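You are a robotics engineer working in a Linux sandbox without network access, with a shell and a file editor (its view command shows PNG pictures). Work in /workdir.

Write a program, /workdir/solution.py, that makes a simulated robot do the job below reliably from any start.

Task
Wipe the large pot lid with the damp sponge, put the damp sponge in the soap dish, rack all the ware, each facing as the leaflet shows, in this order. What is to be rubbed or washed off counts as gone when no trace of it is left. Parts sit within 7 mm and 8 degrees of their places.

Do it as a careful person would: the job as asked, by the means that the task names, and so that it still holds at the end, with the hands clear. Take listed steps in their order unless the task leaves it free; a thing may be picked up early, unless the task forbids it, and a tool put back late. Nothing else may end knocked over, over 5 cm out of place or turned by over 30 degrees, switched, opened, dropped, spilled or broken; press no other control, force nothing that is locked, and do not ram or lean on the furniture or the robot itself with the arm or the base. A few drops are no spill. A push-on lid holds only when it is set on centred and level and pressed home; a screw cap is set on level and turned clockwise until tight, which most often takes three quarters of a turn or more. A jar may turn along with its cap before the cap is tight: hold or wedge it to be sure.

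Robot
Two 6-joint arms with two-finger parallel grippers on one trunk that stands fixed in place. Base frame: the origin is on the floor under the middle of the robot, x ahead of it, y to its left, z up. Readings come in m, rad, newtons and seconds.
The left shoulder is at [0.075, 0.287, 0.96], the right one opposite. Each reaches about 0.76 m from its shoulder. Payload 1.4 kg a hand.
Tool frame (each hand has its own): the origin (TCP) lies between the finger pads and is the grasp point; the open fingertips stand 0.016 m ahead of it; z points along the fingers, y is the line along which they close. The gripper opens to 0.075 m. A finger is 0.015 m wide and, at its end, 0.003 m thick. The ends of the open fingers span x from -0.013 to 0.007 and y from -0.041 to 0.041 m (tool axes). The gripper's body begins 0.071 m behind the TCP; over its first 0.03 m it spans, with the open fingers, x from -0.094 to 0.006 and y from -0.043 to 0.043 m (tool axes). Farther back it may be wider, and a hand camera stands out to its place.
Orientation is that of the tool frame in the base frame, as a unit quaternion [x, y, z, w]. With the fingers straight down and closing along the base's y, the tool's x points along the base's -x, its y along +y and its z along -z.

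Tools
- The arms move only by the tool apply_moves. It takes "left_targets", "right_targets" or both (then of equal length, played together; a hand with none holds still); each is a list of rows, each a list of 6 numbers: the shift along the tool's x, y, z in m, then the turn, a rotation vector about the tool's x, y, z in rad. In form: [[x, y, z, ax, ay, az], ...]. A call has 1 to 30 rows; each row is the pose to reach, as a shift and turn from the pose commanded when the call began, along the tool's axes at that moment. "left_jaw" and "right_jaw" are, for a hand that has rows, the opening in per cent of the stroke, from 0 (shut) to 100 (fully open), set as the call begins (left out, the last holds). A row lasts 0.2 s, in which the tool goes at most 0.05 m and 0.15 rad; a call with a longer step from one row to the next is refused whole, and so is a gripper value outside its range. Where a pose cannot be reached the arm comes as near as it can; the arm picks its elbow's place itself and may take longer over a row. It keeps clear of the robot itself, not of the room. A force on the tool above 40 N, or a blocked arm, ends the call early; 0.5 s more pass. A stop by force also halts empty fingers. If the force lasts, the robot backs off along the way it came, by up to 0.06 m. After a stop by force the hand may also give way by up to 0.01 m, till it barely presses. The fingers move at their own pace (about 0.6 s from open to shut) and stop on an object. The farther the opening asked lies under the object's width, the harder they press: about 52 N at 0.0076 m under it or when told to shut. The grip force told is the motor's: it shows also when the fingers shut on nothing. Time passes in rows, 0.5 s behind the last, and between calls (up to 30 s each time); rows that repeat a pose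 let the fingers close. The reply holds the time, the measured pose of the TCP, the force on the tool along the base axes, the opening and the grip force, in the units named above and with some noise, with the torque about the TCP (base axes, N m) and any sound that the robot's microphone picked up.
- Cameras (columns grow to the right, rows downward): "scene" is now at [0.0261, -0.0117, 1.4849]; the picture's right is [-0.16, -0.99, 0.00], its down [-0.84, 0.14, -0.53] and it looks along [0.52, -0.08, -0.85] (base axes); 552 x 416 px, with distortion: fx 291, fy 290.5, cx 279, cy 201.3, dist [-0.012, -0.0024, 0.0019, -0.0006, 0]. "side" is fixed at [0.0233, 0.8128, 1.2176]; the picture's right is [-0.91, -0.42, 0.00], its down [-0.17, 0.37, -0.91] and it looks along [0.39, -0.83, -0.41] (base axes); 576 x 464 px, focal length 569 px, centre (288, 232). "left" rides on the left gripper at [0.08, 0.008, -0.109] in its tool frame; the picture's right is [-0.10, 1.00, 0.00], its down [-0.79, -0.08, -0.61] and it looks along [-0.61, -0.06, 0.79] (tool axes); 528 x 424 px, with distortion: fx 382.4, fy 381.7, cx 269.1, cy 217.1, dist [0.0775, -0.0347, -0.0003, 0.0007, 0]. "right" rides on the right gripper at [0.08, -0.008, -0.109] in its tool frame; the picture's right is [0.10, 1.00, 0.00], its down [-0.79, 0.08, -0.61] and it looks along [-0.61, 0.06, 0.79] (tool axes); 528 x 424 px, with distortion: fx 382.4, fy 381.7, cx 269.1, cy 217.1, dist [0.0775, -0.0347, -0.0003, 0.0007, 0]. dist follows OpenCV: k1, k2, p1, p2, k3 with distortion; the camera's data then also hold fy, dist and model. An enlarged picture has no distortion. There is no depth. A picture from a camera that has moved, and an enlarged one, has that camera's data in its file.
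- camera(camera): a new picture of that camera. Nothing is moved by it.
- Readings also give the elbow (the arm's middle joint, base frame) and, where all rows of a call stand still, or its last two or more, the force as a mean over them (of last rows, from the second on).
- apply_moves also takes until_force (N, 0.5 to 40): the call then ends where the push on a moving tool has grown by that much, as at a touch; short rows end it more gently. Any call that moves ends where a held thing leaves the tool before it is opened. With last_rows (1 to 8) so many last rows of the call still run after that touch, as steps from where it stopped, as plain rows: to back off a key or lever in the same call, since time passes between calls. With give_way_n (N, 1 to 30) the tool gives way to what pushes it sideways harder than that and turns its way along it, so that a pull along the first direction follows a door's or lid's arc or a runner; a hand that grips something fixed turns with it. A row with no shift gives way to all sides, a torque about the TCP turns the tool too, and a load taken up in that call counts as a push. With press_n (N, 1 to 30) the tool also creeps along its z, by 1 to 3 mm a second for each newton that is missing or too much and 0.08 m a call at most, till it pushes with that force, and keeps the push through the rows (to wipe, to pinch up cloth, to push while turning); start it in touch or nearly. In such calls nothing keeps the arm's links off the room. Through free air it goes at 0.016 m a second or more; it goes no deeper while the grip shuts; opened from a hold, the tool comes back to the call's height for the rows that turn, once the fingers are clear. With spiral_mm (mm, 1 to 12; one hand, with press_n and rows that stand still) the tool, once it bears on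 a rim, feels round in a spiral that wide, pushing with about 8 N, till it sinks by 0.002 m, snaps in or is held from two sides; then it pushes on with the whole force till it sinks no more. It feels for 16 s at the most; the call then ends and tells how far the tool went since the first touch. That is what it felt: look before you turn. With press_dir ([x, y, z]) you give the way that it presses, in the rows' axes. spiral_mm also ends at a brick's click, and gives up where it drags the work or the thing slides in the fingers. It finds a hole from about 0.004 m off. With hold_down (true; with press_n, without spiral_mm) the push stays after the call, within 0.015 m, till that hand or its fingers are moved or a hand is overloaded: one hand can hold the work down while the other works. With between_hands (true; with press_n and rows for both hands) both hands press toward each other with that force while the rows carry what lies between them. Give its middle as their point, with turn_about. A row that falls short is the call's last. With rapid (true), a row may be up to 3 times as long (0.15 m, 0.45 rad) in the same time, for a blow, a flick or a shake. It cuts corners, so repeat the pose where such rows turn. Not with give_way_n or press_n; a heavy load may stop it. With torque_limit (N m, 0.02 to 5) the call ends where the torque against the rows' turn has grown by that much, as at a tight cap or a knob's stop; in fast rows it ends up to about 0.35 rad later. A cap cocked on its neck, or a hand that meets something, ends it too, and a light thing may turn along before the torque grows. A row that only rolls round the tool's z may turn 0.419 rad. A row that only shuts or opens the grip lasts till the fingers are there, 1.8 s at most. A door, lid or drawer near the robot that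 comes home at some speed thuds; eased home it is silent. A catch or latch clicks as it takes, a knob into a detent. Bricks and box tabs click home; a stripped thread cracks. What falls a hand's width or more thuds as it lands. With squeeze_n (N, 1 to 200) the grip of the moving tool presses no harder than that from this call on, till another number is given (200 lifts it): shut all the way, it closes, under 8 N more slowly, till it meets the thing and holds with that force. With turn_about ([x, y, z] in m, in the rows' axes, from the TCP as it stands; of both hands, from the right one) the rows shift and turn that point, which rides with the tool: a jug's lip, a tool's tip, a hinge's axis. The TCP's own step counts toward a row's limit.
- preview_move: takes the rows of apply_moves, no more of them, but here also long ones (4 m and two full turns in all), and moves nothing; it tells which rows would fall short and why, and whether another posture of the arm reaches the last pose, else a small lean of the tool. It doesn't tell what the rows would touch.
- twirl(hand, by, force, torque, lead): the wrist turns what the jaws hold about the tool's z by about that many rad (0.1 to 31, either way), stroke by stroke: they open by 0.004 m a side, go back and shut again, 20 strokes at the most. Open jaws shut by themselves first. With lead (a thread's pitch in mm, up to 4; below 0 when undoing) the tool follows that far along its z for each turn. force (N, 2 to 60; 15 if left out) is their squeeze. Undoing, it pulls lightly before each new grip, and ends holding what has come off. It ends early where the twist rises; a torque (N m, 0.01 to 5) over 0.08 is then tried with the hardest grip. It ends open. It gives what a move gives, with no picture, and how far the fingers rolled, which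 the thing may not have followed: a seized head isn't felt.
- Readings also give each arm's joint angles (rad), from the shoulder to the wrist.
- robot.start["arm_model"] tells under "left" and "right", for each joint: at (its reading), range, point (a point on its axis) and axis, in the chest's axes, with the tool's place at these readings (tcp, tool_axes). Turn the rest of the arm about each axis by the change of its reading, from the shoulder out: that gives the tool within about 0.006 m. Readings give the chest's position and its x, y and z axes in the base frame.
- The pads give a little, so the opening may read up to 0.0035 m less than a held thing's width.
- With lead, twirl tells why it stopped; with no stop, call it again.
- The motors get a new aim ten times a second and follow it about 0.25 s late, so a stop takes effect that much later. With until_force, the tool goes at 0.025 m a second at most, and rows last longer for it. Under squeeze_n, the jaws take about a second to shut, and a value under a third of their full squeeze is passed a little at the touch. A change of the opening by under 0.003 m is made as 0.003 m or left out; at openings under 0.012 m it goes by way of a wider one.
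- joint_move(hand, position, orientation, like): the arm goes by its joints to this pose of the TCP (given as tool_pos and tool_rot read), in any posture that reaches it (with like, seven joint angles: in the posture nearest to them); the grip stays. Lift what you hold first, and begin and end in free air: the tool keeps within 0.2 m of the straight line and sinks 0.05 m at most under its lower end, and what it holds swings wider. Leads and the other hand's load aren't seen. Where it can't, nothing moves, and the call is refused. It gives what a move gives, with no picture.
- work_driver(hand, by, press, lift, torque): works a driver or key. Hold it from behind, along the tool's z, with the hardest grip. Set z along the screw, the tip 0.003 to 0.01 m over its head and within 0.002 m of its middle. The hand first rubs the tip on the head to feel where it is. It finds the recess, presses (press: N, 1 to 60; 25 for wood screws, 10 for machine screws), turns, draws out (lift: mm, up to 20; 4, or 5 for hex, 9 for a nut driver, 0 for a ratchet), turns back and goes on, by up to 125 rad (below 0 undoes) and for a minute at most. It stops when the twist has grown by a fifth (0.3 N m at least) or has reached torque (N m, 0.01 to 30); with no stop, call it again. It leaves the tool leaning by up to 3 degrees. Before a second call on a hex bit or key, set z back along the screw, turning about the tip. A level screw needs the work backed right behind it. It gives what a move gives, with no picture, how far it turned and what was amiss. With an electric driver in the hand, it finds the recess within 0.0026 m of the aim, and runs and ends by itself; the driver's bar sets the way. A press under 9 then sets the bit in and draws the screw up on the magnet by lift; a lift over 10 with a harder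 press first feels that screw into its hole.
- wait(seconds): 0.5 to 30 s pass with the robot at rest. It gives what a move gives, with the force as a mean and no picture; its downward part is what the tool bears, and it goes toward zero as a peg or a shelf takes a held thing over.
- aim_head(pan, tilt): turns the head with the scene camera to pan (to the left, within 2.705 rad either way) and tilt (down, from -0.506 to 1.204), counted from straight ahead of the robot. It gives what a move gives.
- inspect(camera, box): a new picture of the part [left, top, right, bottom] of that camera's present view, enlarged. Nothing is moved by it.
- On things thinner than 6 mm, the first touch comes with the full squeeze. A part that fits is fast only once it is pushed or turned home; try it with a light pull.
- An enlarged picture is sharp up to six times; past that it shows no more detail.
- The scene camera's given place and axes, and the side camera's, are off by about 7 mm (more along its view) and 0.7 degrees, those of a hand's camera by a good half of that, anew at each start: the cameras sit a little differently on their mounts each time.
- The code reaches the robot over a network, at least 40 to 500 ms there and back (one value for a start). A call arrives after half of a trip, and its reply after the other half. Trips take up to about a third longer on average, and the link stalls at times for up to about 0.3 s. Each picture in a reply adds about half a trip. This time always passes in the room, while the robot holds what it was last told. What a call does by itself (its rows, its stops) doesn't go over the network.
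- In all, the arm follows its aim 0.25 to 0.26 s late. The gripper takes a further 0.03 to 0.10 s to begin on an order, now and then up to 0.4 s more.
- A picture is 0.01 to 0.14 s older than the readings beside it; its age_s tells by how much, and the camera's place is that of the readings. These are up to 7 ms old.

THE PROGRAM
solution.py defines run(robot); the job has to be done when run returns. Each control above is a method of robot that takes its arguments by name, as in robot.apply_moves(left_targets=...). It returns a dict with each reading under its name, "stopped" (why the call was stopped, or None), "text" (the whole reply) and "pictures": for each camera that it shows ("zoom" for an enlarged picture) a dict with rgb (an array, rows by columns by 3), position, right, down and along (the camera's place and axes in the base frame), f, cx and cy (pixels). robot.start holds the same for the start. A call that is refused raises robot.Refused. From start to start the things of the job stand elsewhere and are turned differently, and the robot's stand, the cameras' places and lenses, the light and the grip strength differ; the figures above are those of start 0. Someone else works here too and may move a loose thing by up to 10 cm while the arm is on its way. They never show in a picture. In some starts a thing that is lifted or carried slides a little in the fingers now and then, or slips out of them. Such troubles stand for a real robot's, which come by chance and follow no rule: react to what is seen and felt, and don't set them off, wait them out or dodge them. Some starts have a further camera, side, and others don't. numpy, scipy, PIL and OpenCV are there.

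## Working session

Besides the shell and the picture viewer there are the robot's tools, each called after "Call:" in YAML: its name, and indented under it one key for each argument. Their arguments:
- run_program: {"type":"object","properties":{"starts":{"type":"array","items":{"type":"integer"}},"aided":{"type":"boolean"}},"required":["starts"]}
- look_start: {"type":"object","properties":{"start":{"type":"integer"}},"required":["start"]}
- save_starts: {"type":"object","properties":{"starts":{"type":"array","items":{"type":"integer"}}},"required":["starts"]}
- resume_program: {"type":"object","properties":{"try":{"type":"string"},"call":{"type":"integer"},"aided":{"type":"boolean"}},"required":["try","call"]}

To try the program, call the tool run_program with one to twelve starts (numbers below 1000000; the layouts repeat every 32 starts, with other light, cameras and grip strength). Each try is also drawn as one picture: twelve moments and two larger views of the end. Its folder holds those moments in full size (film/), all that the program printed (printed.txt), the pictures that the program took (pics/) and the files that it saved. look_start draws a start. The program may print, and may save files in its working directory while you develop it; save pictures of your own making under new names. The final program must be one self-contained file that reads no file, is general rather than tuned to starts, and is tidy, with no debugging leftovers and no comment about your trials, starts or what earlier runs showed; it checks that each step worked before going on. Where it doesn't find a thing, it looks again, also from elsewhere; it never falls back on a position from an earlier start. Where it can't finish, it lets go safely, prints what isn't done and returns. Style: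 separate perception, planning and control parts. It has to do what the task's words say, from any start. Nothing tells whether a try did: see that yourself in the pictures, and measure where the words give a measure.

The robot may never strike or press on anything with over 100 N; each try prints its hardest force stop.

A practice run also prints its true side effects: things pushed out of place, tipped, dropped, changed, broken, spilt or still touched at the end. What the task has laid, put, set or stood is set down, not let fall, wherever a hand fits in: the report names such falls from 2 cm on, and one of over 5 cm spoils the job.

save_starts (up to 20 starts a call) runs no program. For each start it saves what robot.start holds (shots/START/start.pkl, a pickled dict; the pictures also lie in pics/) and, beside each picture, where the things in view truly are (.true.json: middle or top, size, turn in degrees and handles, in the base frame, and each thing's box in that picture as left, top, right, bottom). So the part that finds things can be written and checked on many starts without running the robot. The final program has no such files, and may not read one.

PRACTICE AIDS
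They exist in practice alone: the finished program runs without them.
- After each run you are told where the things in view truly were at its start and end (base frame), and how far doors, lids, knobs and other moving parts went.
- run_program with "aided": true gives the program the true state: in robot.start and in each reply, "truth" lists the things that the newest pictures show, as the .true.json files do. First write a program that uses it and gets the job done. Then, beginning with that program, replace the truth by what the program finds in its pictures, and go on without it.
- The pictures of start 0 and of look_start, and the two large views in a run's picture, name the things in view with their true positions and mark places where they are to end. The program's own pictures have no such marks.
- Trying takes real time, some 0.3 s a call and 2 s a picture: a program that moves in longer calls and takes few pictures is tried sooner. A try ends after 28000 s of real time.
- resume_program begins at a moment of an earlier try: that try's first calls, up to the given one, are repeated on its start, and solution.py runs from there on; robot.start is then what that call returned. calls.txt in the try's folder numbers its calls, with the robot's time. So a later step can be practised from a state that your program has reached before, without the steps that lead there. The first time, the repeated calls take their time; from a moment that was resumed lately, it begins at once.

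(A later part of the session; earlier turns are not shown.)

```bash
cd /workdir && cat src/65_strategy.py src/70_control.py
```

```text
# ======================================================================================
# Planning: which hand moves what, and in which order
# ======================================================================================

GOOD = 1.2  # the merit from which a plan is taken without looking further


class Site:
    """What is where on the table, and how the arms stand to it."""

    def __init__(self, base, calibrations):
        self.base, self.calibrations = base, calibrations
        self.drainer, self.front, self.things = None, None, []

    def loose(self, kind):
        return [thing for thing in self.things if thing.kind is kind and thing.seat is None]

    def the(self, kind):
        if not self.loose(kind):
            raise Trouble(f"the {kind.name} is not in sight")
        return self.loose(kind)[0]

    def obstacles(self, but=(), more=()):
        """The solids on the table, without some things and with others that are not there yet."""
        x = self.drainer[0, 3]
        return ([block((x + 0.17, 1.3), (-0.9, 0.35), (0.0, 0.3))] + [solid.moved(self.drainer) for solid in DRAINER_SOLIDS]
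                + [solid for thing in self.things + list(more) if thing not in but for solid in thing.solids])

    def planner(self, hand, but=(), more=()):
        if self.drainer is None:
            solids = [block((0.1, 1.2), (-1.0, 1.0), (-0.1, 0.1))]
        else:
            solids = [block((self.front - 0.02, 1.3), (-1.0, 1.0), (-0.1, -SKIM))] + self.obstacles(but, more)
        return Planner(self.calibrations[hand], robot_solids(self.base) + solids)

    def free_spots(self, thing, step, but=(), more=()):
        """Poses on the table where a thing would stand clear, the nearest to it first."""
        (x, y, _), radius = self.drainer[:3, 3], thing.kind.radius
        spots = corners(np.arange(self.front + 0.75 * radius, x + 0.1, step), y + np.arange(-0.52, 0.53, step), (0.0,))
        rings = np.vstack([circle(radius, 0.006, 24), circle(radius / 2, 0.006, 8)])
        spots = spots[clearance(spots[:, None] + rings, self.obstacles((thing, *but), more)) > 0.013]
        return pose(None, spots[np.argsort(norm(spots - thing.at[:3, 3]))])


@dataclass
class Move:
    """A hand, its grasp on a thing, how the thing then hangs in it (both in the thing's frame), and where it goes."""
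    merit: float
    hand: str
    thing: Thing
    grasp: np.ndarray
    hold: np.ndarray
    seat: Seat = None


def both(first, second):
    """The merit of two steps, mostly that of the worse."""
    return 0.6 * np.minimum(first, second) + 0.2 * (first + second)


def best_of(moves):
    return max((move for move in moves if move and move.merit > -np.inf), key=lambda move: move.merit, default=None)


def seat_on_table(kind, at):
    return Seat(kind, at, 0.07 if kind is PLATE else 0.0, kind.round)


def prospects(site, thing, places, seat, more=()):
    """For each pose at which a thing might lie, the best move that takes it from there to a seat, or None."""
    handling, spins, found = HANDLING[thing.kind], spins_of(thing.kind), [None] * len(places)
    for hand in HANDS:
        planner = site.planner(hand, (thing,), more)
        for grasp, hold, cost in zip(handling.grasps, handling.holds, handling.costs):
            turns = spins[(planner.ease(places[:, None] @ spins @ grasp) > 0).any(0)]
            seating = ways_to_seat(planner, seat, turns @ hold)[0] if len(turns) else np.zeros(0)
            turns, seating = turns[seating > -np.inf], seating[seating > -np.inf]
            if len(turns):
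                scores = both(merits(planner, ways_to_take(places[:, None] @ turns @ grasp), handling.jaw), seating) - cost
                found = [best_of([old, Move(row.max(), hand, thing, turns[row.argmax()] @ grasp, turns[row.argmax()] @ hold, seat)])
                         for old, row in zip(found, scores)]
    return found


def direct_move(site, thing, seat):
    return prospects(site, thing, thing.at[None], seat)[0]


def plan_moves(site, things, seat):
    """The moves that bring one of these things to a seat: one, or two by way of a free spot; none if there is no way."""
    direct = best_of(direct_move(site, thing, seat) for thing in things)
    plans = [[direct]] if direct else []
    for thing in things:
        if plans and worth(plans[-1]) > GOOD:
            break
        places = site.free_spots(thing, 0.04)
        if not thing.kind.round:
            places = (places[:, None] @ spin(Z, degrees(0, 135, 45))).reshape(-1, 4, 4)
        ahead = [(move, at) for move, at in zip(prospects(site, thing, places, seat), places) if move]
        for second, at in sorted(ahead, key=lambda found: -found[0].merit)[:16:2]:
            first = direct_move(site, thing, seat_on_table(thing.kind, at))
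            if first:
                plans = sorted(plans + [[first, second]], key=worth)
                if first.merit > min(second.merit, 2.0):
                    break
    return max(plans, key=worth, default=[])


def worth(moves):
    return min(move.merit for move in moves) - 0.4 * (len(moves) - 1)


def access(site, seat, more=()):
    """How well any hand can get at a seat, from -2 (not at all) up to GOOD."""
    handling, best = HANDLING[seat.kind], -2.0
    for hand in HANDS:
        planner = site.planner(hand, more=more)
        for k in np.argsort(handling.costs):
            best = max(best, ways_to_seat(planner, seat, handling.holds[k:k + 1])[0][0] - handling.costs[k])
            if best > GOOD:
                return GOOD
    return best


def next_moves(site, seats):
    """The moves for the first of these seats that can be filled well, and without barring the way to another."""
    plans = []
    for seat in seats:
        moves = plan_moves(site, site.loose(seat.kind), seat)
        if moves:
            filled = [Thing(seat.kind, seat.at)]
            harms = [access(site, other) - after for other in seats if other is not seat
                     for after in [access(site, other, filled)] if after < GOOD]
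            if worth(moves) > GOOD and max(harms, default=0.0) < 0.25:
                return moves
            plans.append((worth(moves) - 3 * max(harms, default=0.0), moves))
    return max(plans, key=lambda plan: plan[0], default=(0.0, []))[1]


# ----- wiping

WIPE_ARC, WIPE_SWING, WIPE_SLOPE = np.radians(20), np.radians(23), np.radians(14)


@dataclass
class WipePlan:
    """Where the lid is to lie, with x toward the wiping hand; how that holds the sponge, and the other the knob."""
    merit: float
    wiper: str
    holder: str
    at: np.ndarray
    hold: np.ndarray
    knob_grasp: np.ndarray

    def stroke(self, angles, height):
        return shift(0.0, 0.0, height) @ self.at @ sponge_on_dome(angles, WIPE_SLOPE) @ self.hold

    def aside(self, distance):
        """Where the wiping hand waits."""
        return self.stroke(0.0, 0.06) @ shift(0.0, 0.0, -distance)

    def on_knob(self, angles):
        return self.at @ spin(Z, angles) @ self.knob_grasp


def wipe_plan(site, wiper, holder, hold, places, costs):
    """The best plan to wipe the lid at one of these poses with this hold on the sponge, or None."""
    moved = site.loose(LARGE_LID) + site.loose(SPONGE)
    wiping, holding = site.planner(wiper, moved), site.planner(holder, moved)
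    grasps, swings = spin(Z, degrees(150, 210, 15)) @ BY_KNOB.grasps[1], np.array([-WIPE_SWING, 0.0, WIPE_SWING])
    local = WipePlan(0.0, wiper, holder, np.eye(4), hold, grasps[:, None])
    strokes = np.concatenate([local.stroke(np.array([-WIPE_ARC, 0.0, WIPE_ARC]), 0.0), [local.aside(0.04)]])
    ways = places[:, None, None] @ np.concatenate([ways_to_take(grasps)[:, :-1], local.on_knob(swings)], 1)
    near = (wiping.ease(places[:, None] @ strokes).min(-1) > 0) & (holding.ease(ways).min(-1).max(-1) > 0)
    held = merits(holding, ways[near], BY_KNOB.jaw) - [0.3, 0.1, 0.0, 0.1, 0.3]
    scores = both(merits(wiping, places[near, None] @ strokes, 0.04), held.max(-1, initial=-np.inf)) - costs[near]
    for k in np.argsort(-scores)[:np.isfinite(scores).sum()]:
        plan = WipePlan(scores[k], wiper, holder, places[near][k], hold, grasps[held[k].argmax()])
        other = [solid for q in holding.calibration.joints(plan.on_knob(swings))[0] for solid in arm_solids(holding.calibration, q, 0.046)]
        if Planner(wiping.calibration, other).room(plan.at @ strokes, hand_points(0.04)).min() > 0.018:
            return plan
    return None


def covers(at, sponge):
    """Whether the large lid, laid at this pose, would come too near the sponge."""
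    return clearance(carried(at, np.vstack([circle(r, 0.006) for r in (0.04, LARGE_LID.radius)])), sponge.solids) < 0.01


def plan_wipe(site):
    """Where and how to wipe; it costs merit if the lid has to be moved for it, or the sponge."""
    lid, sponge = site.the(LARGE_LID), site.the(SPONGE)
    spots = np.concatenate([[shift(*lid.at[:2, 3], 0.0)], site.free_spots(lid, 0.02, (sponge,))])
    costs, headings = 0.3 * (np.arange(len(spots)) > 0) + 0.6 * covers(spots, sponge), spin(Z, degrees(0, 345, 15))
    places, costs = (spots[:, None] @ headings).reshape(-1, 4, 4), np.repeat(costs, len(headings))
    holds = HANDLING[SPONGE].grasps[[5, 6, 4]]
    plan = best_of(wipe_plan(site, wiper, holder, hold, places, costs + 0.4 * k)
                   for wiper, holder in (HANDS, HANDS[::-1]) for k, hold in enumerate(holds))
    if plan is None:
        raise Trouble("there is no room for both hands at the lid")
    return plan


def move_aside(site, sponge, plan):
    """A move that takes the sponge out of the lid's way, to where it can be taken again."""
    lid, moves = Thing(LARGE_LID, plan.at), []
    for spot in site.free_spots(sponge, 0.03, more=(lid,))[:24]:
        for at in spot @ spin(Z, degrees(0, 135, 45)):
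            onward = prospects(site, sponge, at[None], seat_on_dome(lid, heading(plan.at)), (lid,))[0]
            move = onward and direct_move(site, sponge, seat_on_table(SPONGE, at))
            if move:
                moves.append(replace(move, merit=both(move.merit, onward.merit)))
        if moves and best_of(moves).merit > 2.0:
            break
    return best_of(moves)


def grip_for_wiping(site, sponge, plan):
    """The move by which the wiping hand takes the sponge, where it lies, in its hold for wiping; or None."""
    grasps = spins_of(SPONGE) @ plan.hold
    scores = merits(site.planner(plan.wiper, (sponge,)), ways_to_take(sponge.at @ grasps), STROKE)
    return best_of(Move(score, plan.wiper, sponge, grasp, grasp) for score, grasp in zip(scores, grasps))


# ======================================================================================
# Control: one arm
# ======================================================================================

class Arm:
    """One arm's readings and moves.  Poses are true poses of the tool in the world."""

    FRICTION = np.array([0.0005, 0.004, 0.0, 0.01, 0.007, 0.008])  # how far each joint trails its command

    def __init__(self, robot, hand, base):
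        self.robot, self.hand = robot, hand
        self.note(robot.start)
        mount = inverse(forward(hand, self.q)) @ View(robot.start["pictures"][hand]).told
        self.calibration = Calibration(hand, base, mount)
        self.aim, self.command, self.lead, self.trim = self.q, self.q, np.zeros(6), np.zeros(6)
        self.jaw, self.adrift = STROKE, False
        self.held, self.in_hand = None, None  # a thing, and its pose in the tool frame

    def note(self, reply):
        self.q = np.array(reply[f"{self.hand}_joint angles"])[JOINTS]
        self.opening, self.force = reply[f"{self.hand}_opening"], np.array(reply[f"{self.hand}_wrist_force"])
        self.stopped, self.fell_short = reply.get("stopped"), "out of reach" in reply.get("text", "")

    @property
    def at(self):
        return self.calibration.tool(self.q)

    @property
    def miss(self):
        return norm(gap(forward(self.hand, self.aim), forward(self.hand, self.q))[:3])

    def play(self, qs, jaw=None, **options):
        """Run through joint readings, a row for each, with the joints' friction made up for."""
        self.jaw = self.jaw if jaw is None else float(np.clip(jaw, 0.0, STROKE))
        commands = [self.command]
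        for q in qs:
            self.lead = np.clip(self.lead + 3 * (q - self.aim), -self.FRICTION, self.FRICTION)
            self.aim = q
            commands.append(q + self.lead + self.trim)
        for first in range(0, len(qs), 30):
            tools = forward(self.hand, commands[first:first + 31])
            relative = inverse(tools[0]) @ tools[1:]
            rows = np.c_[relative[:, :3, 3], rotvec(relative[:, :3, :3])].tolist()
            self.note(self.robot.apply_moves(**{f"{self.hand}_targets": rows, f"{self.hand}_jaw": 100 * self.jaw / STROKE}, **options))
            self.command, self.adrift = commands[first + len(rows)], self.adrift or self.fell_short
            if self.stopped:
                way = np.vstack([np.linspace(a, b, 30) for a, b in zip(commands[first:first + 30], commands[first + 1:])])
                self.command = way[norm(forward(self.hand, way)[:, :3, 3] - forward(self.hand, self.q)[:3, 3]).argmin()]
                self.aim, self.adrift = self.command - self.lead - self.trim, True
                return False
        return True

    def anchor(self):
        """After a stop the commanded pose is known only roughly; in free air, set it afresh."""
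        if self.adrift:
            T = forward(self.hand, self.q)
            try:
                self.note(self.robot.joint_move(hand=self.hand, position=T[:3, 3].tolist(), like=np.insert(self.q, 2, 0.0).tolist(),
                                                orientation=Rotation.from_matrix(T[:3, :3]).as_quat().tolist()))
            except self.robot.Refused:
                return
            self.aim = self.command = backward(self.hand, T)[0]
            self.lead, self.trim, self.adrift = np.zeros(6), np.zeros(6), False

    def settle(self, tolerance=0.001, tries=4):
        """Correct the command until the tool is at its aim."""
        for _ in range(tries):
            miss = gap(forward(self.hand, self.aim), forward(self.hand, self.q))
            if norm(miss[:3]) < tolerance and norm(miss[3:]) < 10 * tolerance:
                return
            short = np.clip(self.aim - self.q, -0.05, 0.05)
            self.trim = self.trim + 0.7 * short
            self.lead = np.clip(self.lead + [0.0, 0.5, 0.0, 1.0, 1.0, 1.0] * short, -self.FRICTION, self.FRICTION)
            self.play([self.aim])

    def follow(self, poses, speed=0.06, jaw=None, **options):
        """Move on straight lines through poses, at about this speed (m/s); tells whether it got there."""
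        last, qs = self.calibration.tool(self.aim), []
        for T in poses:
            step = gap(T, last)
            count = int(np.ceil(max(norm(step[:3]), 0.2 * norm(step[3:]), 1e-4) / (0.2 * speed)))
            qs += list(self.calibration.joints(between(last, T, count))[0])
            last = T
        return self.play(subdivided(self.hand, [self.aim] + qs, 0.035, 0.11), jaw, **options)

    def feel(self, T, force=8.0):
        """Move to a pose unless something is in the way; gives the distance that is left."""
        left = norm(gap(T, self.at)[:3])
        for _ in range(3):
            before, arrived = left, self.follow([T], 0.025, until_force=force)
            left = norm(gap(T, self.at)[:3])
            if arrived or left < 0.005 or left > before - 0.004:
                break
        return left

    def travel(self, way, jaw=None):
        """Go along a planned way, slowly at both ends."""
        qs = subdivided(self.hand, np.vstack([self.aim, way[1:]]), 0.033, 0.11)
        ends = np.vstack([self.aim, qs])
        rows = np.vstack([(ends[0] + ends[1]) / 2, qs[:-1], (ends[-2] + ends[-1]) / 2, qs[-1], qs[-1]])
        if not self.play(rows, jaw) or self.miss > 0.035:
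            raise Trouble(f"the {self.hand} arm was stopped on its way")

    def grip(self, opening, squeeze=None):
        self.play([self.aim], opening, **({} if squeeze is None else {"squeeze_n": squeeze}))

    def look(self):
        """A picture from the hand's camera, with the hand masked out."""
        view = View(self.robot.camera(camera=self.hand)["pictures"][self.hand])
        view.hide(hand_parts(self.opening), self.calibration.mount(), 4 if self.calibration.mount_fit else 12)
        view.at = self.at @ self.calibration.mount()
        return view
```

```bash
cd /workdir && cat src/80_workplace.py src/85_steps.py src/90_job.py
```

```text
# ======================================================================================
# Control: moving among the things, and keeping track of them
# ======================================================================================

TABLE_HEIGHT = 0.742
PARKED = {"left": tool_pose((0.2, 0.55, 0.24), 1.0), "right": tool_pose((0.17, -0.58, 0.24), -1.1)}


class Workplace:
    """Keeps the site up to date and brings the arms to poses in it."""

    def __init__(self, robot):
        base = shift(0.0, 0.0, -TABLE_HEIGHT)
        self.robot, self.scene = robot, None
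        self.arms = {hand: Arm(robot, hand, base) for hand in HANDS}
        self.site = Site(base, {hand: arm.calibration for hand, arm in self.arms.items()})

    # ----- moves

    def planner(self, hand):
        """A planner that also knows the other arm as it stands, and what that holds."""
        other = self.arms[HANDS[1 - HANDS.index(hand)]]
        planner = self.site.planner(hand, [arm.held for arm in self.arms.values()],
                                    [Thing(other.held.kind, other.at @ other.in_hand)] if other.held else [])
        planner.solids += arm_solids(other.calibration, other.q, other.opening)
        return planner

    def go(self, hand, T, jaw=None):
        """Travel to a tool pose, clear of everything."""
        arm, planner = self.arms[hand], self.planner(hand)
        body = hand_points(arm.opening if arm.held else max(arm.opening, jaw or 0.0))
        if arm.held:
            body = np.vstack([body] + [carried(arm.in_hand, solid.hull()) for solid in arm.held.kind.solids])
        arm.anchor()
        if planner.ease(T) < -0.1 or planner.room(T, body) < -0.004:
            raise Trouble(f"the {hand} hand cannot get there")
        arm.travel(planner.route(arm.aim, arm.calibration.joints(T)[0], body), jaw)

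    def park(self, *hands):
        for hand in hands or sorted(HANDS, key=lambda hand: -self.arms[hand].at[2, 3]):
            if not self.arms[hand].held and norm(gap(self.arms[hand].at, PARKED[hand])[:3]) > 0.05:
                self.go(hand, PARKED[hand])

    # ----- the scene camera

    def overhead(self, area):
        """A sharp view of an area, joined from enlarged pictures of the scene camera."""
        views = [View(self.robot.inspect(camera="scene", box=box)["pictures"]["zoom"]) for box in zoom_boxes(self.scene, area, 4)]
        for view in views:
            view.at = self.scene.at @ inverse(self.scene.told) @ view.told
        return overhead_view(views, area)

    def find_drainer(self):
        """Fix the world frame on the drainer."""
        self.scene = View(self.robot.camera(camera="scene")["pictures"]["scene"])
        site, found = self.site, locate_drainer(self.scene)
        if found is None:
            raise Trouble("the drainer is not in sight")
        level = shift(0.0, 0.0, -found[2, 3])
        self.scene.at = level @ self.scene.told
        view = self.overhead(carried(level @ found, corners((-0.16, 0.16), (-0.24, 0.24), (0.0, 0.07))))
        upright = shift(*found[:2, 3], 0.0) @ spin(Z, heading(found))
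        fit = fit_pose(view, drainer_edges, inverse(level @ found) @ view.at, inverse(upright) @ view.at,
                       (0.02, 0.015), (6, 4, 3, 2, 2, 2), True)
        found = inverse(level) @ view.at @ inverse(fit.at)
        site.drainer, site.base = shift(*found[:2, 3], 0.0) @ spin(Z, heading(found)), shift(0.0, 0.0, -found[2, 3])
        self.scene.at = site.drainer @ inverse(found) @ self.scene.told
        site.front = table_front(self.scene, site.drainer)
        for arm in self.arms.values():
            arm.calibration.base = site.base

    def survey(self, just_racked=None):
        """Find anew all that is not in the drainer; tells whether the thing just racked is seen in its seat."""
        self.park()
        site = self.site
        view = self.overhead(site.drainer[:3, 3] + corners((-0.4, 0.22), (-0.7, 0.7), (0.0, 0.09)))
        seated = just_racked is None or is_seated(view, just_racked.seat)
        racked = [thing for thing in site.things if thing.seat and (seated or thing is not just_racked)]
        for thing in racked:
            view.hide(thing.parts, margin=1)
        wanted = {kind: kind.count - sum(thing.kind is kind for thing in racked) for kind in KINDS}
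        site.things = racked + find_things(view, site.drainer, wanted)
        for lid in site.loose(LARGE_LID):
            self.stain = find_stain(view, lid)
            lid.at = lid.at @ spin(Z, self.stain or 0.0)
        TRACE("survey", view, seated)
        return seated

    # ----- the hands' cameras

    def sight(self, hand, view, search):
        """Improve an arm's calibration by a picture that shows the drainer."""
        arm, expected = self.arms[hand], inverse(self.site.drainer) @ view.at
        fit = sight_drainer(view, expected, search and len(arm.calibration.sightings) < 2) or search and sight_drainer(view, expected, True)
        if fit:
            arm.calibration.add(arm.q, fit, self.site.drainer)
        return fit

    def calibrate(self, hand):
        arm, views, visited = self.arms[hand], [], []
        while len(arm.calibration.sightings) < 7 or not arm.calibration.mount_fit:
            if len(views) > 16:
                raise Trouble(f"the {hand} camera does not make out the drainer")
            self.go(hand, looking_pose(self.planner(hand), self.site.drainer, visited), STROKE)
            visited.append(arm.q)
            views.append(arm.look())
            self.sight(hand, views[-1], True)
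            if len(views) > 3 and not arm.calibration.mount_fit:
                arm.calibration.mount_fit = sight_fingers(views, arm.opening, arm.calibration.nominal_mount)
                arm.calibration.solve()
        self.park(hand)


# ======================================================================================
# Control: taking things and putting them down
# ======================================================================================

class Handler(Workplace):
    """Takes things and sets them down, and checks each of these steps."""

    def look_closely(self, hand, thing, reach):
        view = self.arms[hand].look()
        for arm in self.arms.values():
            if arm.held and arm.held is not thing:
                view.hide(Thing(arm.held.kind, arm.at @ arm.in_hand).parts)
        at = sight_lying(view, thing, reach)
        if at is None:
            raise Trouble(f"the {thing.kind.name} is not where it was")
        thing.at = at

    def check_grip(self, hand):
        arm = self.arms[hand]
        least, most = HANDLING[arm.held.kind].widths
        if not least < arm.opening < most:
            name, arm.held = arm.held.kind.name, None
            raise Trouble(f"the {name} is not in the fingers")

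    def shut_on(self, move):
        arm, handling = self.arms[move.hand], HANDLING[move.thing.kind]
        arm.settle()
        arm.grip(0.0, min(handling.squeeze, 15.0))
        arm.held, arm.in_hand = move.thing, inverse(move.hold)
        TRACE("shut", arm, move.thing)
        self.check_grip(move.hand)
        if move.thing.kind is not PLATE and handling.squeeze > 15.0:
            arm.grip(0.0, handling.squeeze)

    def grasp(self, move):
        """Close in on a thing, looking at it twice on the way, and shut the fingers on it."""
        hand, thing, arm = move.hand, move.thing, self.arms[move.hand]
        self.go(hand, ways_to_take(thing.at @ move.grasp)[0], HANDLING[thing.kind].jaw)
        self.look_closely(hand, thing, 0.02)
        arm.follow(ways_to_take(thing.at @ move.grasp)[1:3], 0.1)
        arm.settle(0.0015)
        self.look_closely(hand, thing, 0.006)
        arm.follow([thing.at @ move.grasp @ shift(0.0, 0.0, -0.025)])
        if arm.feel(thing.at @ move.grasp) > 0.008:
            raise Trouble(f"the fingers do not get round the {thing.kind.name}")
        self.shut_on(move)

    def take(self, move):
        arm, thing = self.arms[move.hand], move.thing
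        self.grasp(move)
        arm.follow([ways_to_take(thing.at @ move.grasp)[-1]], 0.05)
        arm.grip(0.0, HANDLING[thing.kind].squeeze)
        TRACE("lifted", arm, thing)
        self.check_grip(move.hand)

    def way_to(self, hand, seat):
        (merit,), (way,) = ways_to_seat(self.planner(hand), seat, inverse(self.arms[hand].in_hand)[None])
        if merit == -np.inf:
            raise Trouble(f"there is no way to the place of the {seat.kind.name}")
        return way

    def take_aim(self, hand, seat, way):
        """The way to a seat, corrected by a look at the held thing and at what is to bear it."""
        arm, was_in_hand, moved = self.arms[hand], self.arms[hand].in_hand, np.eye(4)
        view = arm.look()
        if seat.kind is not SPONGE:
            at, view.at = view.at, arm.calibration.mount()
            seen, view.at = sight_held(view, seat.kind, arm.in_hand), at
            arm.in_hand = arm.in_hand if seen is None else seen
        if seat.host:
            was = seat.host.at
            self.look_closely(hand, seat.host, 0.02)
            moved = seat.host.at @ inverse(was)
            seat.at = moved @ seat.at
        if seat.racked:
            for thing in self.site.things:
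                view.hide(Thing(thing.kind, arm.at @ arm.in_hand).parts if thing is arm.held else thing.parts, margin=6)
            fit = self.sight(hand, view, False)
            TRACE("sighted", arm, view, fit)
        return moved @ way @ was_in_hand @ inverse(arm.in_hand)

    def lower(self, hand, way):
        """Go down a way by feel; tells whether the held thing got to its end."""
        arm = self.arms[hand]
        arm.follow(way[:2])
        arm.settle()
        if arm.held.kind is PLATE:
            arm.grip(0.0, 25.0)
        for T in way[2:-1]:
            left = arm.feel(T, 10.0)
            TRACE("in", arm, arm.held, left)
            self.check_grip(hand)
            if left > 0.012:
                return False
        return True

    def put(self, hand, seat):
        arm, thing = self.arms[hand], self.arms[hand].held
        for _ in range(3):
            way = self.way_to(hand, seat)
            self.go(hand, way[0])
            self.check_grip(hand)
            TRACE("hover", arm, thing)
            way = self.take_aim(hand, seat, way)
            if self.lower(hand, way):
                thing.at, thing.seat = (seat.at, seat) if seat.racked else (way[-2] @ arm.in_hand, None)
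                if thing.kind is PLATE and not seat.racked:
                    thing.at = seat.at
                return self.let_go(hand, way[-1])
            arm.follow([shift(0.0, 0.0, way[0][2, 3] - arm.at[2, 3]) @ arm.at], 0.04)
        raise Trouble(f"the {thing.kind.name} does not go into its place")

    def let_go(self, hand, withdrawn):
        arm, thing = self.arms[hand], self.arms[hand].held
        arm.grip(HANDLING[thing.kind].release)
        arm.held = None
        arm.follow([withdrawn], 0.05)
        TRACE("out", arm, thing)

    def carry(self, move):
        if move is None:
            raise Trouble("a thing cannot be brought to its place")
        TRACE("move", move)
        self.park(*(hand for hand in HANDS if hand != move.hand))
        self.take(move)
        self.put(move.hand, move.seat)

    def set_down(self, hand):
        """Get rid of a held thing: on the nearest free spot, or else on whatever lies under it."""
        arm, thing = self.arms[hand], self.arms[hand].held
        thing.at = arm.at @ arm.in_hand
        planner, hold = self.planner(hand), inverse(arm.in_hand)[None]
        seats = (Seat(thing.kind, spot @ spin(Z, turn), seat_on_table(thing.kind, spot).ridge)
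                 for spot in self.site.free_spots(thing, 0.03) for turn in ([0.0] if thing.kind.round else degrees(0, 150, 30)))
        try:
            self.put(hand, next(seat for seat in seats if ways_to_seat(planner, seat, hold)[0][0] > 0.5))
        except (Trouble, StopIteration):
            if arm.held:
                lowest = min(part[:, 2].min() for part in Thing(thing.kind, arm.at @ arm.in_hand).parts)
                arm.follow([shift(0.0, 0.0, -lowest) @ arm.at], 0.025, until_force=8.0)
                self.let_go(hand, arm.at @ shift(0.0, 0.0, -0.05))

    def free_hands(self):
        """After trouble: empty both hands and get them clear of the things."""
        for hand in sorted(HANDS, key=lambda hand: not (self.arms[hand].held and self.arms[hand].held.kind is SPONGE)):
            arm = self.arms[hand]
            if arm.held and not HANDLING[arm.held.kind].widths[0] < arm.opening:
                arm.held = None
            if not arm.held:
                arm.grip(max(arm.jaw, arm.opening + 0.012))
            if arm.at[2, 3] < 0.2:
                back = arm.at if arm.held else arm.at @ shift(0.0, 0.0, -0.03)
                arm.follow([back, shift(0.0, 0.0, 0.04) @ back], 0.05)
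            if arm.held:
                self.set_down(hand)
            self.park(hand)


# ======================================================================================
# The job
# ======================================================================================

class Wiping:
    """One hand holds the large lid by its knob and turns it, the other rubs it with the sponge."""

    def __init__(self, handler, plan):
        self.handler, self.plan, self.swing = handler, plan, 0.0
        self.wiper, self.holder = handler.arms[plan.wiper], handler.arms[plan.holder]
        self.lid, self.sponge = handler.site.the(LARGE_LID), handler.site.the(SPONGE)
        plan.at = shift(*self.lid.at[:2, 3], 0.0) @ spin(Z, heading(plan.at))

    def knob_move(self):
        grasp = spin(Z, heading(self.plan.at) + self.swing - heading(self.lid.at)) @ self.plan.knob_grasp
        return Move(0.0, self.plan.holder, self.lid, grasp, grasp)

    def take_up(self):
        """Take the sponge, by way of a rest on the lid if it cannot be taken in the right hold where it lies; then the knob."""
        handler, site, plan = self.handler, self.handler.site, self.plan
        move = grip_for_wiping(site, self.sponge, plan)
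        if move is None or move.merit < GOOD:
            for step in plan_moves(site, [self.sponge], seat_on_dome(self.lid, heading(plan.at)))[:1] or [None]:
                handler.carry(step)
            handler.park(plan.holder)
            move = grip_for_wiping(site, self.sponge, plan)
        if move is None:
            raise Trouble("the sponge is not yet where the wiping hand can take it")
        handler.take(move)
        self.wiper.in_hand = inverse(plan.hold)
        handler.go(plan.wiper, plan.aside(0.12))
        handler.grasp(self.knob_move())

    def swing_to(self, angle):
        self.holder.follow(self.plan.on_knob(np.linspace(self.swing, angle, 5)[1:]), 0.1)
        self.holder.settle(0.002)
        self.swing = angle

    def turn_lid(self, facing):
        """Turn the lid, stroke by stroke, until this angle of it faces the wiping hand."""
        left = np.angle(np.exp(1j * (heading(self.plan.at) - facing - heading(self.lid.at))))
        while abs(left) > 0.04:
            stroke = np.clip(self.swing + left, -WIPE_SWING, WIPE_SWING) - self.swing
            if abs(stroke) > 0.04:
                self.swing_to(self.swing + stroke)
                left, self.lid.at = left - stroke, self.plan.at @ spin(Z, heading(self.lid.at) + stroke - heading(self.plan.at))
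            else:
                self.holder.grip(BY_KNOB.release)
                self.holder.held = None
                self.swing_to(-self.swing)
                self.handler.look_closely(self.plan.holder, self.lid, 0.008)
                self.holder.follow([self.lid.at @ self.knob_move().grasp])
                self.handler.shut_on(self.knob_move())
        self.handler.check_grip(self.plan.holder)

    def rub(self, depth):
        plan = self.plan
        self.wiper.follow([plan.stroke(0.0, 0.025), plan.stroke(0.0, 0.004)], 0.15)
        there_and_back = WIPE_ARC * np.array([0.0] + 2 * [0.5, 1.0, 0.5, 0.0, -0.5, -1.0, -0.5, 0.0])
        rubbed = self.wiper.follow(plan.stroke(there_and_back, -depth), 0.11)
        TRACE("rubbed", self.wiper, self.sponge)
        self.wiper.follow([plan.stroke(0.0, 0.025)], 0.15)
        self.handler.check_grip(plan.wiper)
        if not rubbed:
            raise Trouble("the sponge was stopped on the lid")

    def clean(self, stain_seen):
        """Rub along the stain, then wider and harder, until none of it shows."""
        rounds = [(degrees(-45, 45, 45), 0.008), (degrees(-66, 66, 44), 0.011)] if stain_seen else []
        for facings, depth in rounds + [(degrees(-160, 160, 40), 0.011)]:
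            now = np.angle(np.exp(1j * (heading(self.plan.at) - heading(self.lid.at))))
            for facing in facings if now < 0 else facings[::-1]:
                self.turn_lid(facing)
                self.rub(depth)
            self.wiper.follow([self.plan.aside(0.08)], 0.15)
            if is_clean(self.holder.look(), self.lid):
                return
        raise Trouble("the stain does not come off")

    def finish(self):
        self.handler.let_go(self.plan.holder, self.holder.at @ shift(0.0, 0.0, -0.06))
        self.handler.park(self.plan.holder)


class Job(Handler):
    def __init__(self, robot):
        super().__init__(robot)
        self.stain, self.wiped, self.seats = None, False, []

    def attempt(self, step, tries):
        """Do a step; after trouble, empty the hands, look again and start it anew."""
        for _ in range(tries):
            try:
                step()
                return True
            except (Trouble, self.robot.Refused) as trouble:
                print(f"Trouble: {trouble}.")
                TRACE("trouble", trouble)
                self.free_hands()
                if self.site.drainer is not None:
                    self.survey()
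        return False

    def get_ready(self):
        self.park()
        self.find_drainer()
        self.seats = seats_in(self.site.drainer)
        self.survey()
        for hand in HANDS:
            self.calibrate(hand)

    def wipe_lid(self):
        site, plan = self.site, plan_wipe(self.site)
        lid, sponge = site.the(LARGE_LID), site.the(SPONGE)
        TRACE("wipe", plan)
        if covers(plan.at, sponge):
            self.carry(move_aside(site, sponge, plan))
        if norm(gap(plan.at, lid.at)[:2]) > 0.001:
            self.carry(direct_move(site, lid, seat_on_table(LARGE_LID, plan.at)))
            self.survey()
            if norm(gap(plan.at, site.the(LARGE_LID).at)[:2]) > 0.015:
                raise Trouble("the large lid is not where it was put")
        wiping = Wiping(self, plan)
        wiping.take_up()
        wiping.clean(self.stain is not None)
        self.wiped = True
        wiping.finish()
        seat = seat_in_dish(site.the(DISH))
        if ways_to_seat(self.planner(plan.wiper), seat, plan.hold[None])[0][0] < GOOD:
            seat = seat_on_dome(wiping.lid, heading(plan.at))
        self.put(plan.wiper, seat)
        if seat.host.kind is DISH:
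            self.survey()

    def sponge_is_in_dish(self):
        return any(lies_in(sponge, dish) for sponge in self.site.loose(SPONGE) for dish in self.site.loose(DISH))

    def put_sponge_away(self):
        for _ in range(3):
            if self.sponge_is_in_dish():
                return
            moves = plan_moves(self.site, [self.site.the(SPONGE)], seat_in_dish(self.site.the(DISH)))
            self.carry(moves[0] if moves else None)
            self.survey()
        raise Trouble("the sponge is not in the soap dish")

    def open_seats(self):
        return [seat for seat in self.seats if all(thing.seat is not seat for thing in self.site.things)]

    def rack_one(self, move):
        self.carry(move)
        if not self.survey(move.thing if move.seat.racked else None):
            print(f"The {move.thing.kind.name} is not seen in its seat.")

    def rack_ware(self):
        tries = dict.fromkeys(self.seats, 0)
        while moves := next_moves(self.site, [seat for seat in self.open_seats() if tries[seat] < 5]):
            tries[moves[-1].seat] += 1
            self.attempt(lambda: self.rack_one(moves[0]), 1)
            TRACE("checkpoint", moves[0])

    def left_undone(self):
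        return (["wiping the large lid"] * (not self.wiped) + ["putting the sponge in the soap dish"] * (not self.sponge_is_in_dish())
                + [f"racking a {seat.kind.name}" for seat in self.open_seats()] + ["racking the ware"] * (not self.seats))

    def do(self):
        if (self.attempt(self.get_ready, 3) and self.attempt(lambda: self.wiped or self.wipe_lid(), 5)
                and self.attempt(self.put_sponge_away, 4)):
            self.rack_ware()


def run(robot):
    job = Job(robot)
    try:
        job.do()
    except (Trouble, robot.Refused) as trouble:
        print(f"Giving up: {trouble}.")
    undone = job.left_undone()
    print(f"Not done: {'; '.join(undone)}." if undone else "The job is done.")
```

```bash
cd /workdir && cat dev/debug.py dev/full.py dev/rack.py dev/off.py dev/dry.py dev/t2.py m.sh
```

```text
import pickle, os, sys, time, traceback, types
np.set_printoptions(precision=1, suppress=True, linewidth=200)
LOG = open('log.txt', 'a'); W = [None]; T0 = time.time(); NPIC = [0]; VERBOSE = [False]
def log(*a):
    print(' '.join(str(x) for x in a)[:400], file=LOG, flush=True)
class Spy:
    def __init__(s, robot, n=0):
        s.r, s.n, s.start, s.Refused, s.t = robot, n, robot.start, robot.Refused, 0
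    def __getattr__(s, k):
        if k.startswith('__'): raise AttributeError(k)
        f = getattr(s.r, k)
        def g(**kw):
            s.n += 1
            try: r = f(**kw)
            except s.Refused as e: log('  call', s.n, k, 'REFUSED', e); raise
            s.last = r; s.t = r.get('t', s.t)
            extra = [l for l in r['text'].split('\n') if not l.startswith(('t:', 'left_', 'right_', 'chest', 'head', 'left joints allow', 'right joints allow'))]
            if k not in ('camera', 'inspect') and (r.get('stopped') or extra): log('  call', s.n, k, 't', s.t, r.get('stopped'), extra)
            return r
        return g
def save(w, name):
    r = w.robot; w.robot = None
    for a in w.arms.values(): a.robot = None
    pickle.dump((r.n, w), open(name + '.pkl', 'wb')); log('SAVED', name, 'call', r.n, 't', r.t, 'wall %.0f' % (time.time() - T0))
    w.robot = r
    for a in w.arms.values(): a.robot = r
def resume(robot, path):
    n, w = pickle.load(open('/workdir/runs/' + path + '.pkl', 'rb'))
    w.robot = Spy(robot, n); W[0] = w
    for a in w.arms.values(): a.robot = w.robot
    return w
_m = types.ModuleType('solx'); sys.modules['solx'] = _m
for _k, _v in list(globals().items()):
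    if isinstance(_v, type) and _v.__module__ == __name__: _v.__module__ = 'solx'; setattr(_m, _k, _v)
def _kind(name): return next(k for k in KINDS if k.name == name)
_kind.__module__ = 'solx'; _m._kind = _kind
Kind.__reduce__ = lambda s: (_kind, (s.name,))
Kind.__repr__ = lambda s: s.name
def picture(im, name):
    NPIC[0] += 1; cv2.imwrite('d%03d_%s.jpg' % (NPIC[0], name.replace(' ', '')), im, [1, 92]); return 'd%03d' % NPIC[0]
def draw(view, things, name, colours=None):
    im = view.rgb[:, :, ::-1].copy()
    for k, t in enumerate(things):
        at = inverse(t.at) @ view.at; _, p, n = thing_edges(t.kind, 7.0)(view, at)
        for u in view.project(p, at)[0]: cv2.circle(im, (int(u[0] * 16), int(u[1] * 16)), 10, colours[k] if colours else (0, 0, 255), -1, cv2.LINE_AA, 4)
    return picture(im, name)
def snap(w, p, name, size=0.13, cams=('side', 'scene')):
    ims = []
    for c in cams:
        if c == 'side' and not getattr(w, 'side', 0): continue
        if c in HANDS: ims.append(w.robot.camera(camera=c)['pictures'][c]['rgb']); continue
        v = w.scene if c == 'scene' else w.side
        u, z = v.project(np.array(p)); h = size * v.focal[0] / z
        b = [max(0, u[0] - h), max(0, u[1] - .8 * h), min(v.width, u[0] + h), min(v.height, u[1] + .8 * h)]
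        ims.append(w.robot.inspect(camera=c, box=[int(x) for x in b])['pictures']['zoom']['rgb'])
    picture(np.hstack([cv2.resize(i[:, :, ::-1], (500, 400), interpolation=cv2.INTER_AREA) for i in ims]), name)
def lean_of(g): return round(float(np.degrees(angle_between(g[:3, 2], -Z))))
def TRACE(what, *a):
    w = W[0]; now = 't %.0f c%d w%.0f' % (w.robot.t, w.robot.n, time.time() - T0)
    if what == 'fit':
        v, kind, guess, at, score = a
        log('   fit', kind.name, '%.2f' % score, gap(at, guess) * 1000, draw(v, [Thing(kind, guess), Thing(kind, at)], 'fit' + kind.name, [(255, 128, 0), (0, 0, 255)]))
    elif what == 'survey':
        v, seated = a; things = w.site.things
        log('survey', 'seated' if seated else 'NOT SEATED', len(things), 'MISSING' * (len(things) < 14), draw(v, things, 'survey'), now)
        old = getattr(w, 'was', [])
        for t in things:
            if not t.seat and not any(k is t.kind and norm(p - t.at[:3, 3]) < 0.006 for k, p in old): log('   at', t.kind.name, t.at[:3, 3] * 1000, round(np.degrees(heading(t.at))))
        w.was = [(t.kind, t.at[:3, 3].copy()) for t in things]
    elif what == 'clean': log('  clean?', len(a[1]), np.percentile(a[1], (20, 50, 80)) * 100, picture(a[0].rgb[:, :, ::-1], 'clean'), now)
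    elif what == 'move': m = a[0]; log('MOVE', m.hand, m.thing.kind.name, m.thing.at[:3, 3] * 1000, 'to', m.seat.at[:3, 3] * 1000, 'merit %.2f' % m.merit, 'lean', lean_of(m.grasp), now)
    elif what == 'wipe': p = a[0]; log('WIPE', p.wiper, '%.2f' % p.merit, p.at[:3, 3] * 1000, round(np.degrees(heading(p.at))), 'lean', lean_of(p.hold), now); save(w, 'c%d' % w.robot.n)
    elif what == 'trouble': log('TROUBLE', a[0], now, [(f.name, f.lineno) for f in traceback.extract_tb(a[0].__traceback__)][1:])
    elif what == 'checkpoint': save(w, 'c%d' % w.robot.n)
    elif what == 'sighted':
        arm, v, fit = a; log('   sighted', fit and ('%.2f' % fit.share, fit.count, gap(w.site.drainer @ fit.at, v.at) * 1000, gap(w.site.drainer @ fit.at, arm.at @ arm.calibration.mount()) * 1000))
    else:
        arm, t = a[:2]; log('  ' + what, t.kind.name, 'open %.1f' % (arm.opening * 1000), 'F', arm.force, 'miss', gap(arm.at, arm.calibration.tool(arm.aim)) * 1000, ['%.1f' % (1000 * x) for x in a[2:]], now)
        if VERBOSE[0] and what in ('in', 'out'): snap(w, arm.at[:3, 3], what, 0.14, ('side', 'scene', arm.hand))
def begin(robot):
    w = W[0] = Job(Spy(robot)); w.side = 0
    if 'side' in robot.start['pictures']: w.side = View(robot.start['pictures']['side']); w.side.at = w.site.base @ w.side.told
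    return w
def guarded(w, f):
    try: f()
    except Exception: log('CRASH'); [log(l) for l in traceback.format_exc().split('\n')]; print(traceback.format_exc()[-600:])
    undone = w.left_undone(); log('END', undone, 't', w.robot.t, 'wall %.0f' % (time.time() - T0)); print('undone:', undone)
def run(robot):
    w = begin(robot); guarded(w, w.do)
def run(robot):
    w = resume(robot, '028_start0/c58'); VERBOSE[0] = True; w.wiped = True
    guarded(w, w.rack_ware)
from sol import *
import pickle,time,json,sys,types
import sol as _s
np.set_printoptions(precision=2,suppress=True,linewidth=200)
L=pickle.load(open('/workdir/dev/layouts.pkl','rb'));K={k.name:k for k in KINDS}
ST=pickle.load(open('/workdir/shots/0/start.pkl','rb'));FR=pickle.load(open('/workdir/dev/fronts.pkl','rb'))
Kind.__repr__=lambda s:s.name
class R: start=ST
def world(s):
    w=Job(R);t=w.site;t.drainer=L[s][0];t.front=FR[s];t.things=[Thing(K[n],at) for n,at in L[s][1]];w.seats=seats_in(t.drainer)
    for h,a in w.arms.items(): a.q=a.aim=a.calibration.joints(PARKED[h])[0]
    return w
_m=types.ModuleType('solx');sys.modules['solx']=_m
_m.__dict__.update({k:v for k,v in _s.__dict__.items() if isinstance(v,type)});_m._kind=lambda n:K[n]
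def load(p): return pickle.load(open('/workdir/runs/'+p+'.pkl','rb'))[1]
def pic(run,name):
    p=json.load(open(f'/workdir/runs/{run}/pics/{name}.json'));p['rgb']=cv2.imread(f'/workdir/runs/{run}/pics/{name}.png')[:,:,::-1];return View(p)
def dots(im,v,P,c,k=1,r=1):
    for u in v.project(P)[0]: cv2.circle(im,(int((u[0]+.5)*k*16-8),int((u[1]+.5)*k*16-8)),int(16*r),c,-1,cv2.LINE_AA,4)
def lean_of(g): return round(float(np.degrees(angle_between(g[:3,2],-Z))))
import glob,os
def names(run,cam):
    return sorted((int(os.path.basename(f).split('_')[0]),os.path.basename(f)[:-5]) for f in glob.glob(f'/workdir/runs/{run}/pics/*_{cam}.json'))
def handpic(w,run,name):
    h=name.split('_')[1];v=pic(run,name);c=w.arms[h].calibration
    q=backward(h,v.told@inverse(c.nominal_mount))[0];v.at=c.tool(q)@c.mount();v.q=q;return v
def surveys(run):
    "groups of consecutive scene zooms"
    ns=[n for n in names(run,'zoom')];gs=[]
    for k,n in ns:
        if gs and gs[-1][-1][0]==k-1: gs[-1].append((k,n))
        else: gs.append([(k,n)])
    return [[n for _,n in g] for g in gs if len(g)>8]
def mosaic(w,run,group,area=None):
    vs=[pic(run,n) for n in group]
    for v in vs: v.at=w.scene.at@inverse(w.scene.told)@v.told
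    if area is None: area=w.site.drainer[:3,3]+corners((-0.4,0.26),(-0.7,0.7),(0.0,0.09))
    return overhead_view(vs,area)
# dry run of the planning for whole layouts
from off import *
def ap(m,o):
    if m is None: o.append('NONE');raise Trouble('none')
    o.append('%s%s:%s%.1f'%(m.thing.kind.name.replace('large ','L').replace('small ','S')[:4],'' if m.seat.racked else '>',m.hand[0],m.merit))
    m.thing.at=m.seat.at;m.thing.seat=m.seat if m.seat.racked else None
mode=sys.argv[1]
for s in [int(x) for x in sys.argv[2:]] or range(32):
    w=world(s);site=w.site;o=[];t0=time.time()
    lid,sp,dish=site.the(LARGE_LID),site.the(SPONGE),site.the(DISH)
    try:
        plan=plan_wipe(site);o.append('W%.1f@%d,%d/%d/%d'%(plan.merit,*(100*plan.at[:2,3]),np.degrees(heading(plan.at)),lean_of(plan.hold)))
        if covers(plan.at,sp): ap(move_aside(site,sp,plan),o)
        if norm(gap(plan.at,lid.at)[:2])>0.001: ap(direct_move(site,lid,seat_on_table(LARGE_LID,plan.at)),o)
        m=grip_for_wiping(site,sp,plan)
        if m is None or m.merit<GOOD:
            for x in plan_moves(site,[sp],seat_on_dome(lid,heading(plan.at))) or [None]: ap(x,o)
            m=grip_for_wiping(site,sp,plan)
        o.append('grip%.1f'%(m.merit if m else -9))
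        d=ways_to_seat(site.planner(plan.wiper,(sp,)),seat_in_dish(dish),plan.hold[None])[0][0]
        if d<GOOD:
            sp.at=seat_on_dome(lid,heading(plan.at)).at;o.append('rest')
            for x in plan_moves(site,[sp],seat_in_dish(dish)) or [None]: ap(x,o)
        else: o.append('dish%.1f'%d)
    except Trouble as e: o.append('!!'+str(e))
    sp.at=seat_in_dish(dish).at;o.append('(%.0fs)'%(time.time()-t0))
    if mode=='all':
        for _ in range(30):
            moves=next_moves(site,w.open_seats())
            if not moves: break
            ap(moves[0],o)
        o.append('LEFT %s'%[x.kind.name for x in w.open_seats()] if w.open_seats() else 'ok')
    print(s,' '.join(o),'%.0fs'%(time.time()-t0),flush=True)
from off import *
from scipy.optimize import least_squares
R='030_start0';w=load('029_start0/c173');ns=[n for k,n in names(R,'left')]
t=max(w.site.loose(PLATE),key=lambda t:t.at[1,3]);c=w.arms['left'].calibration
def hp(n,op=0.016):
    v=handpic(w,R,n);v.hide(hand_parts(op),c.mount(),4);return v
views=[(hp(n),pose(None,[.005,.001,.003])@t.at) for n in ns[:93:3]]
gs=surveys('029_start0');m=mosaic(w,'029_start0',gs[1])
for n in gs[1]:
    v=pic('029_start0',n);v.at=w.scene.at@inverse(w.scene.told)@v.told
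    for p in w.site.loose(PLATE):
        if v.inside(v.project(carried(p.at,circle(.07,.013)))[0]).mean()>.4: views.append((v,p.at))
print(len(views))
P0=np.array([70.0,13.5,61,12.3,49.5,1.0,50,0.9])/1000   # rim, crest, bottom, base radius, thickness
A=np.arange(180)*np.pi/90
def model(P,cam):
    out=[]
    ring=lambda r,z:np.c_[r*np.cos(A),r*np.sin(A),np.full(len(A),z)]
    rad=np.c_[np.cos(A),np.sin(A),0*A]
    rim=ring(P[0],P[1]);d=cam-rim;near=(d*rad).sum(1)/norm(d)
    rim[:,2]-=P[7]*(near>0)
    out.append((rim,np.ones(len(A),bool)))
    for r,z in ((P[2],P[3]),(P[4],P[5])):
        p=ring(r,z);d=cam-p;out.append((p,(d*(Z-1.05*rad)).sum(1)/norm(d)>0.25))
    p=ring(P[6],0);d=cam-p;out.append((p,d[:,2]/(d*rad).sum(1).clip(1e-6)<0.42))
    return np.vstack([o[0] for o in out]),np.concatenate([o[1] for o in out])
poses=[at for v,at in views];P=P0.copy()
for it,reach in enumerate((4,3,2,1.5,1.5,1.5)):
    obs=[]
    for (v,_),at in zip(views,poses):
        cam=inverse(at)@v.at;p,ok=model(P,cam[:3,3]);px=v.project(p,cam)[0].reshape(4,-1,2)
        tg=(np.roll(px,-1,1)-np.roll(px,1,1)).reshape(-1,2);nm=tg[:,::-1]*[1,-1]/norm(tg)[:,None];px=px.reshape(-1,2)
        ok&=v.inside(px)&~v.looked_up(v.hidden,px)
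        off,f=strongest_edges(v,v.smooth,px,nm,reach,3.0);ok&=f
        obs.append((ok,(px+off[:,None]*nm)[ok],nm[ok]))
    def res(P,k,at):
        v=views[k][0];cam=inverse(at)@v.at;ok,aim,nm=obs[k]
        return np.r_[((v.project(model(P,cam[:3,3])[0][ok],cam)[0]-aim)*nm).sum(1)/.5,gap(at,views[k][1])/([.01,.01,.005,.02,.02,1e-3] if k<31 else [.01,.01,1e-4,1e-3,1e-3,1e-3])*3]
    for _ in range(3):
        n=8+6*len(views);H=np.zeros((n,n));g=np.zeros(n);H[:8,:8]+=np.eye(8)/.002**2;g[:8]+=(P-P0)/.002**2;tot=[]
        for k,at in enumerate(poses):
            r=res(P,k,at);J=np.array([res(P+e,k,at)-r for e in np.eye(8)*1e-6]+[res(P,k,nudged(at,e))-r for e in np.eye(6)*1e-6]).T*1e6
            wt=1/(1+r**2/max(reach*.6,1)**2);wt[-6:]=1;ix=np.r_[0:8,8+6*k:14+6*k];H[np.ix_(ix,ix)]+=J.T@(J*wt[:,None]);g[ix]+=J.T@(r*wt);tot+=list(r[:-6])
        s=-np.linalg.solve(H,g);P=P+s[:8];poses=[nudged(at,s[8+6*k:14+6*k]) for k,at in enumerate(poses)]
    print(P*1000,len(tot),np.median(np.abs(tot))*.5)
for k,at in enumerate(poses[:31:2]): print(gap(at,t.at)*1000)
#!/bin/bash
# m.sh rundir pattern cols [w h]
python3 - "$@" <<'P'
import sys,glob,cv2,numpy as np
d,pat,cols=sys.argv[1],sys.argv[2],int(sys.argv[3])
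fs=sorted(set(f for p in pat.split(',') for f in glob.glob(f'/workdir/runs/{d}/{p}')))
ims=[cv2.imread(f) for f in fs]
W=int(sys.argv[4]) if len(sys.argv)>4 else ims[0].shape[1];H=int(W*ims[0].shape[0]/ims[0].shape[1])
ims=[cv2.resize(i,(W,H),interpolation=cv2.INTER_AREA) for i in ims]
for i,f in zip(ims,fs): cv2.putText(i,f.split('/')[-1][:-4],(4,14),0,0.5,(0,0,255),1,cv2.LINE_AA)
while len(ims)%cols: ims.append(ims[0]*0)
cv2.imwrite('/workdir/pics/m.png',np.vstack([np.hstack(ims[i:i+cols]) for i in range(0,len(ims),cols)]));print(len(fs))
P
```

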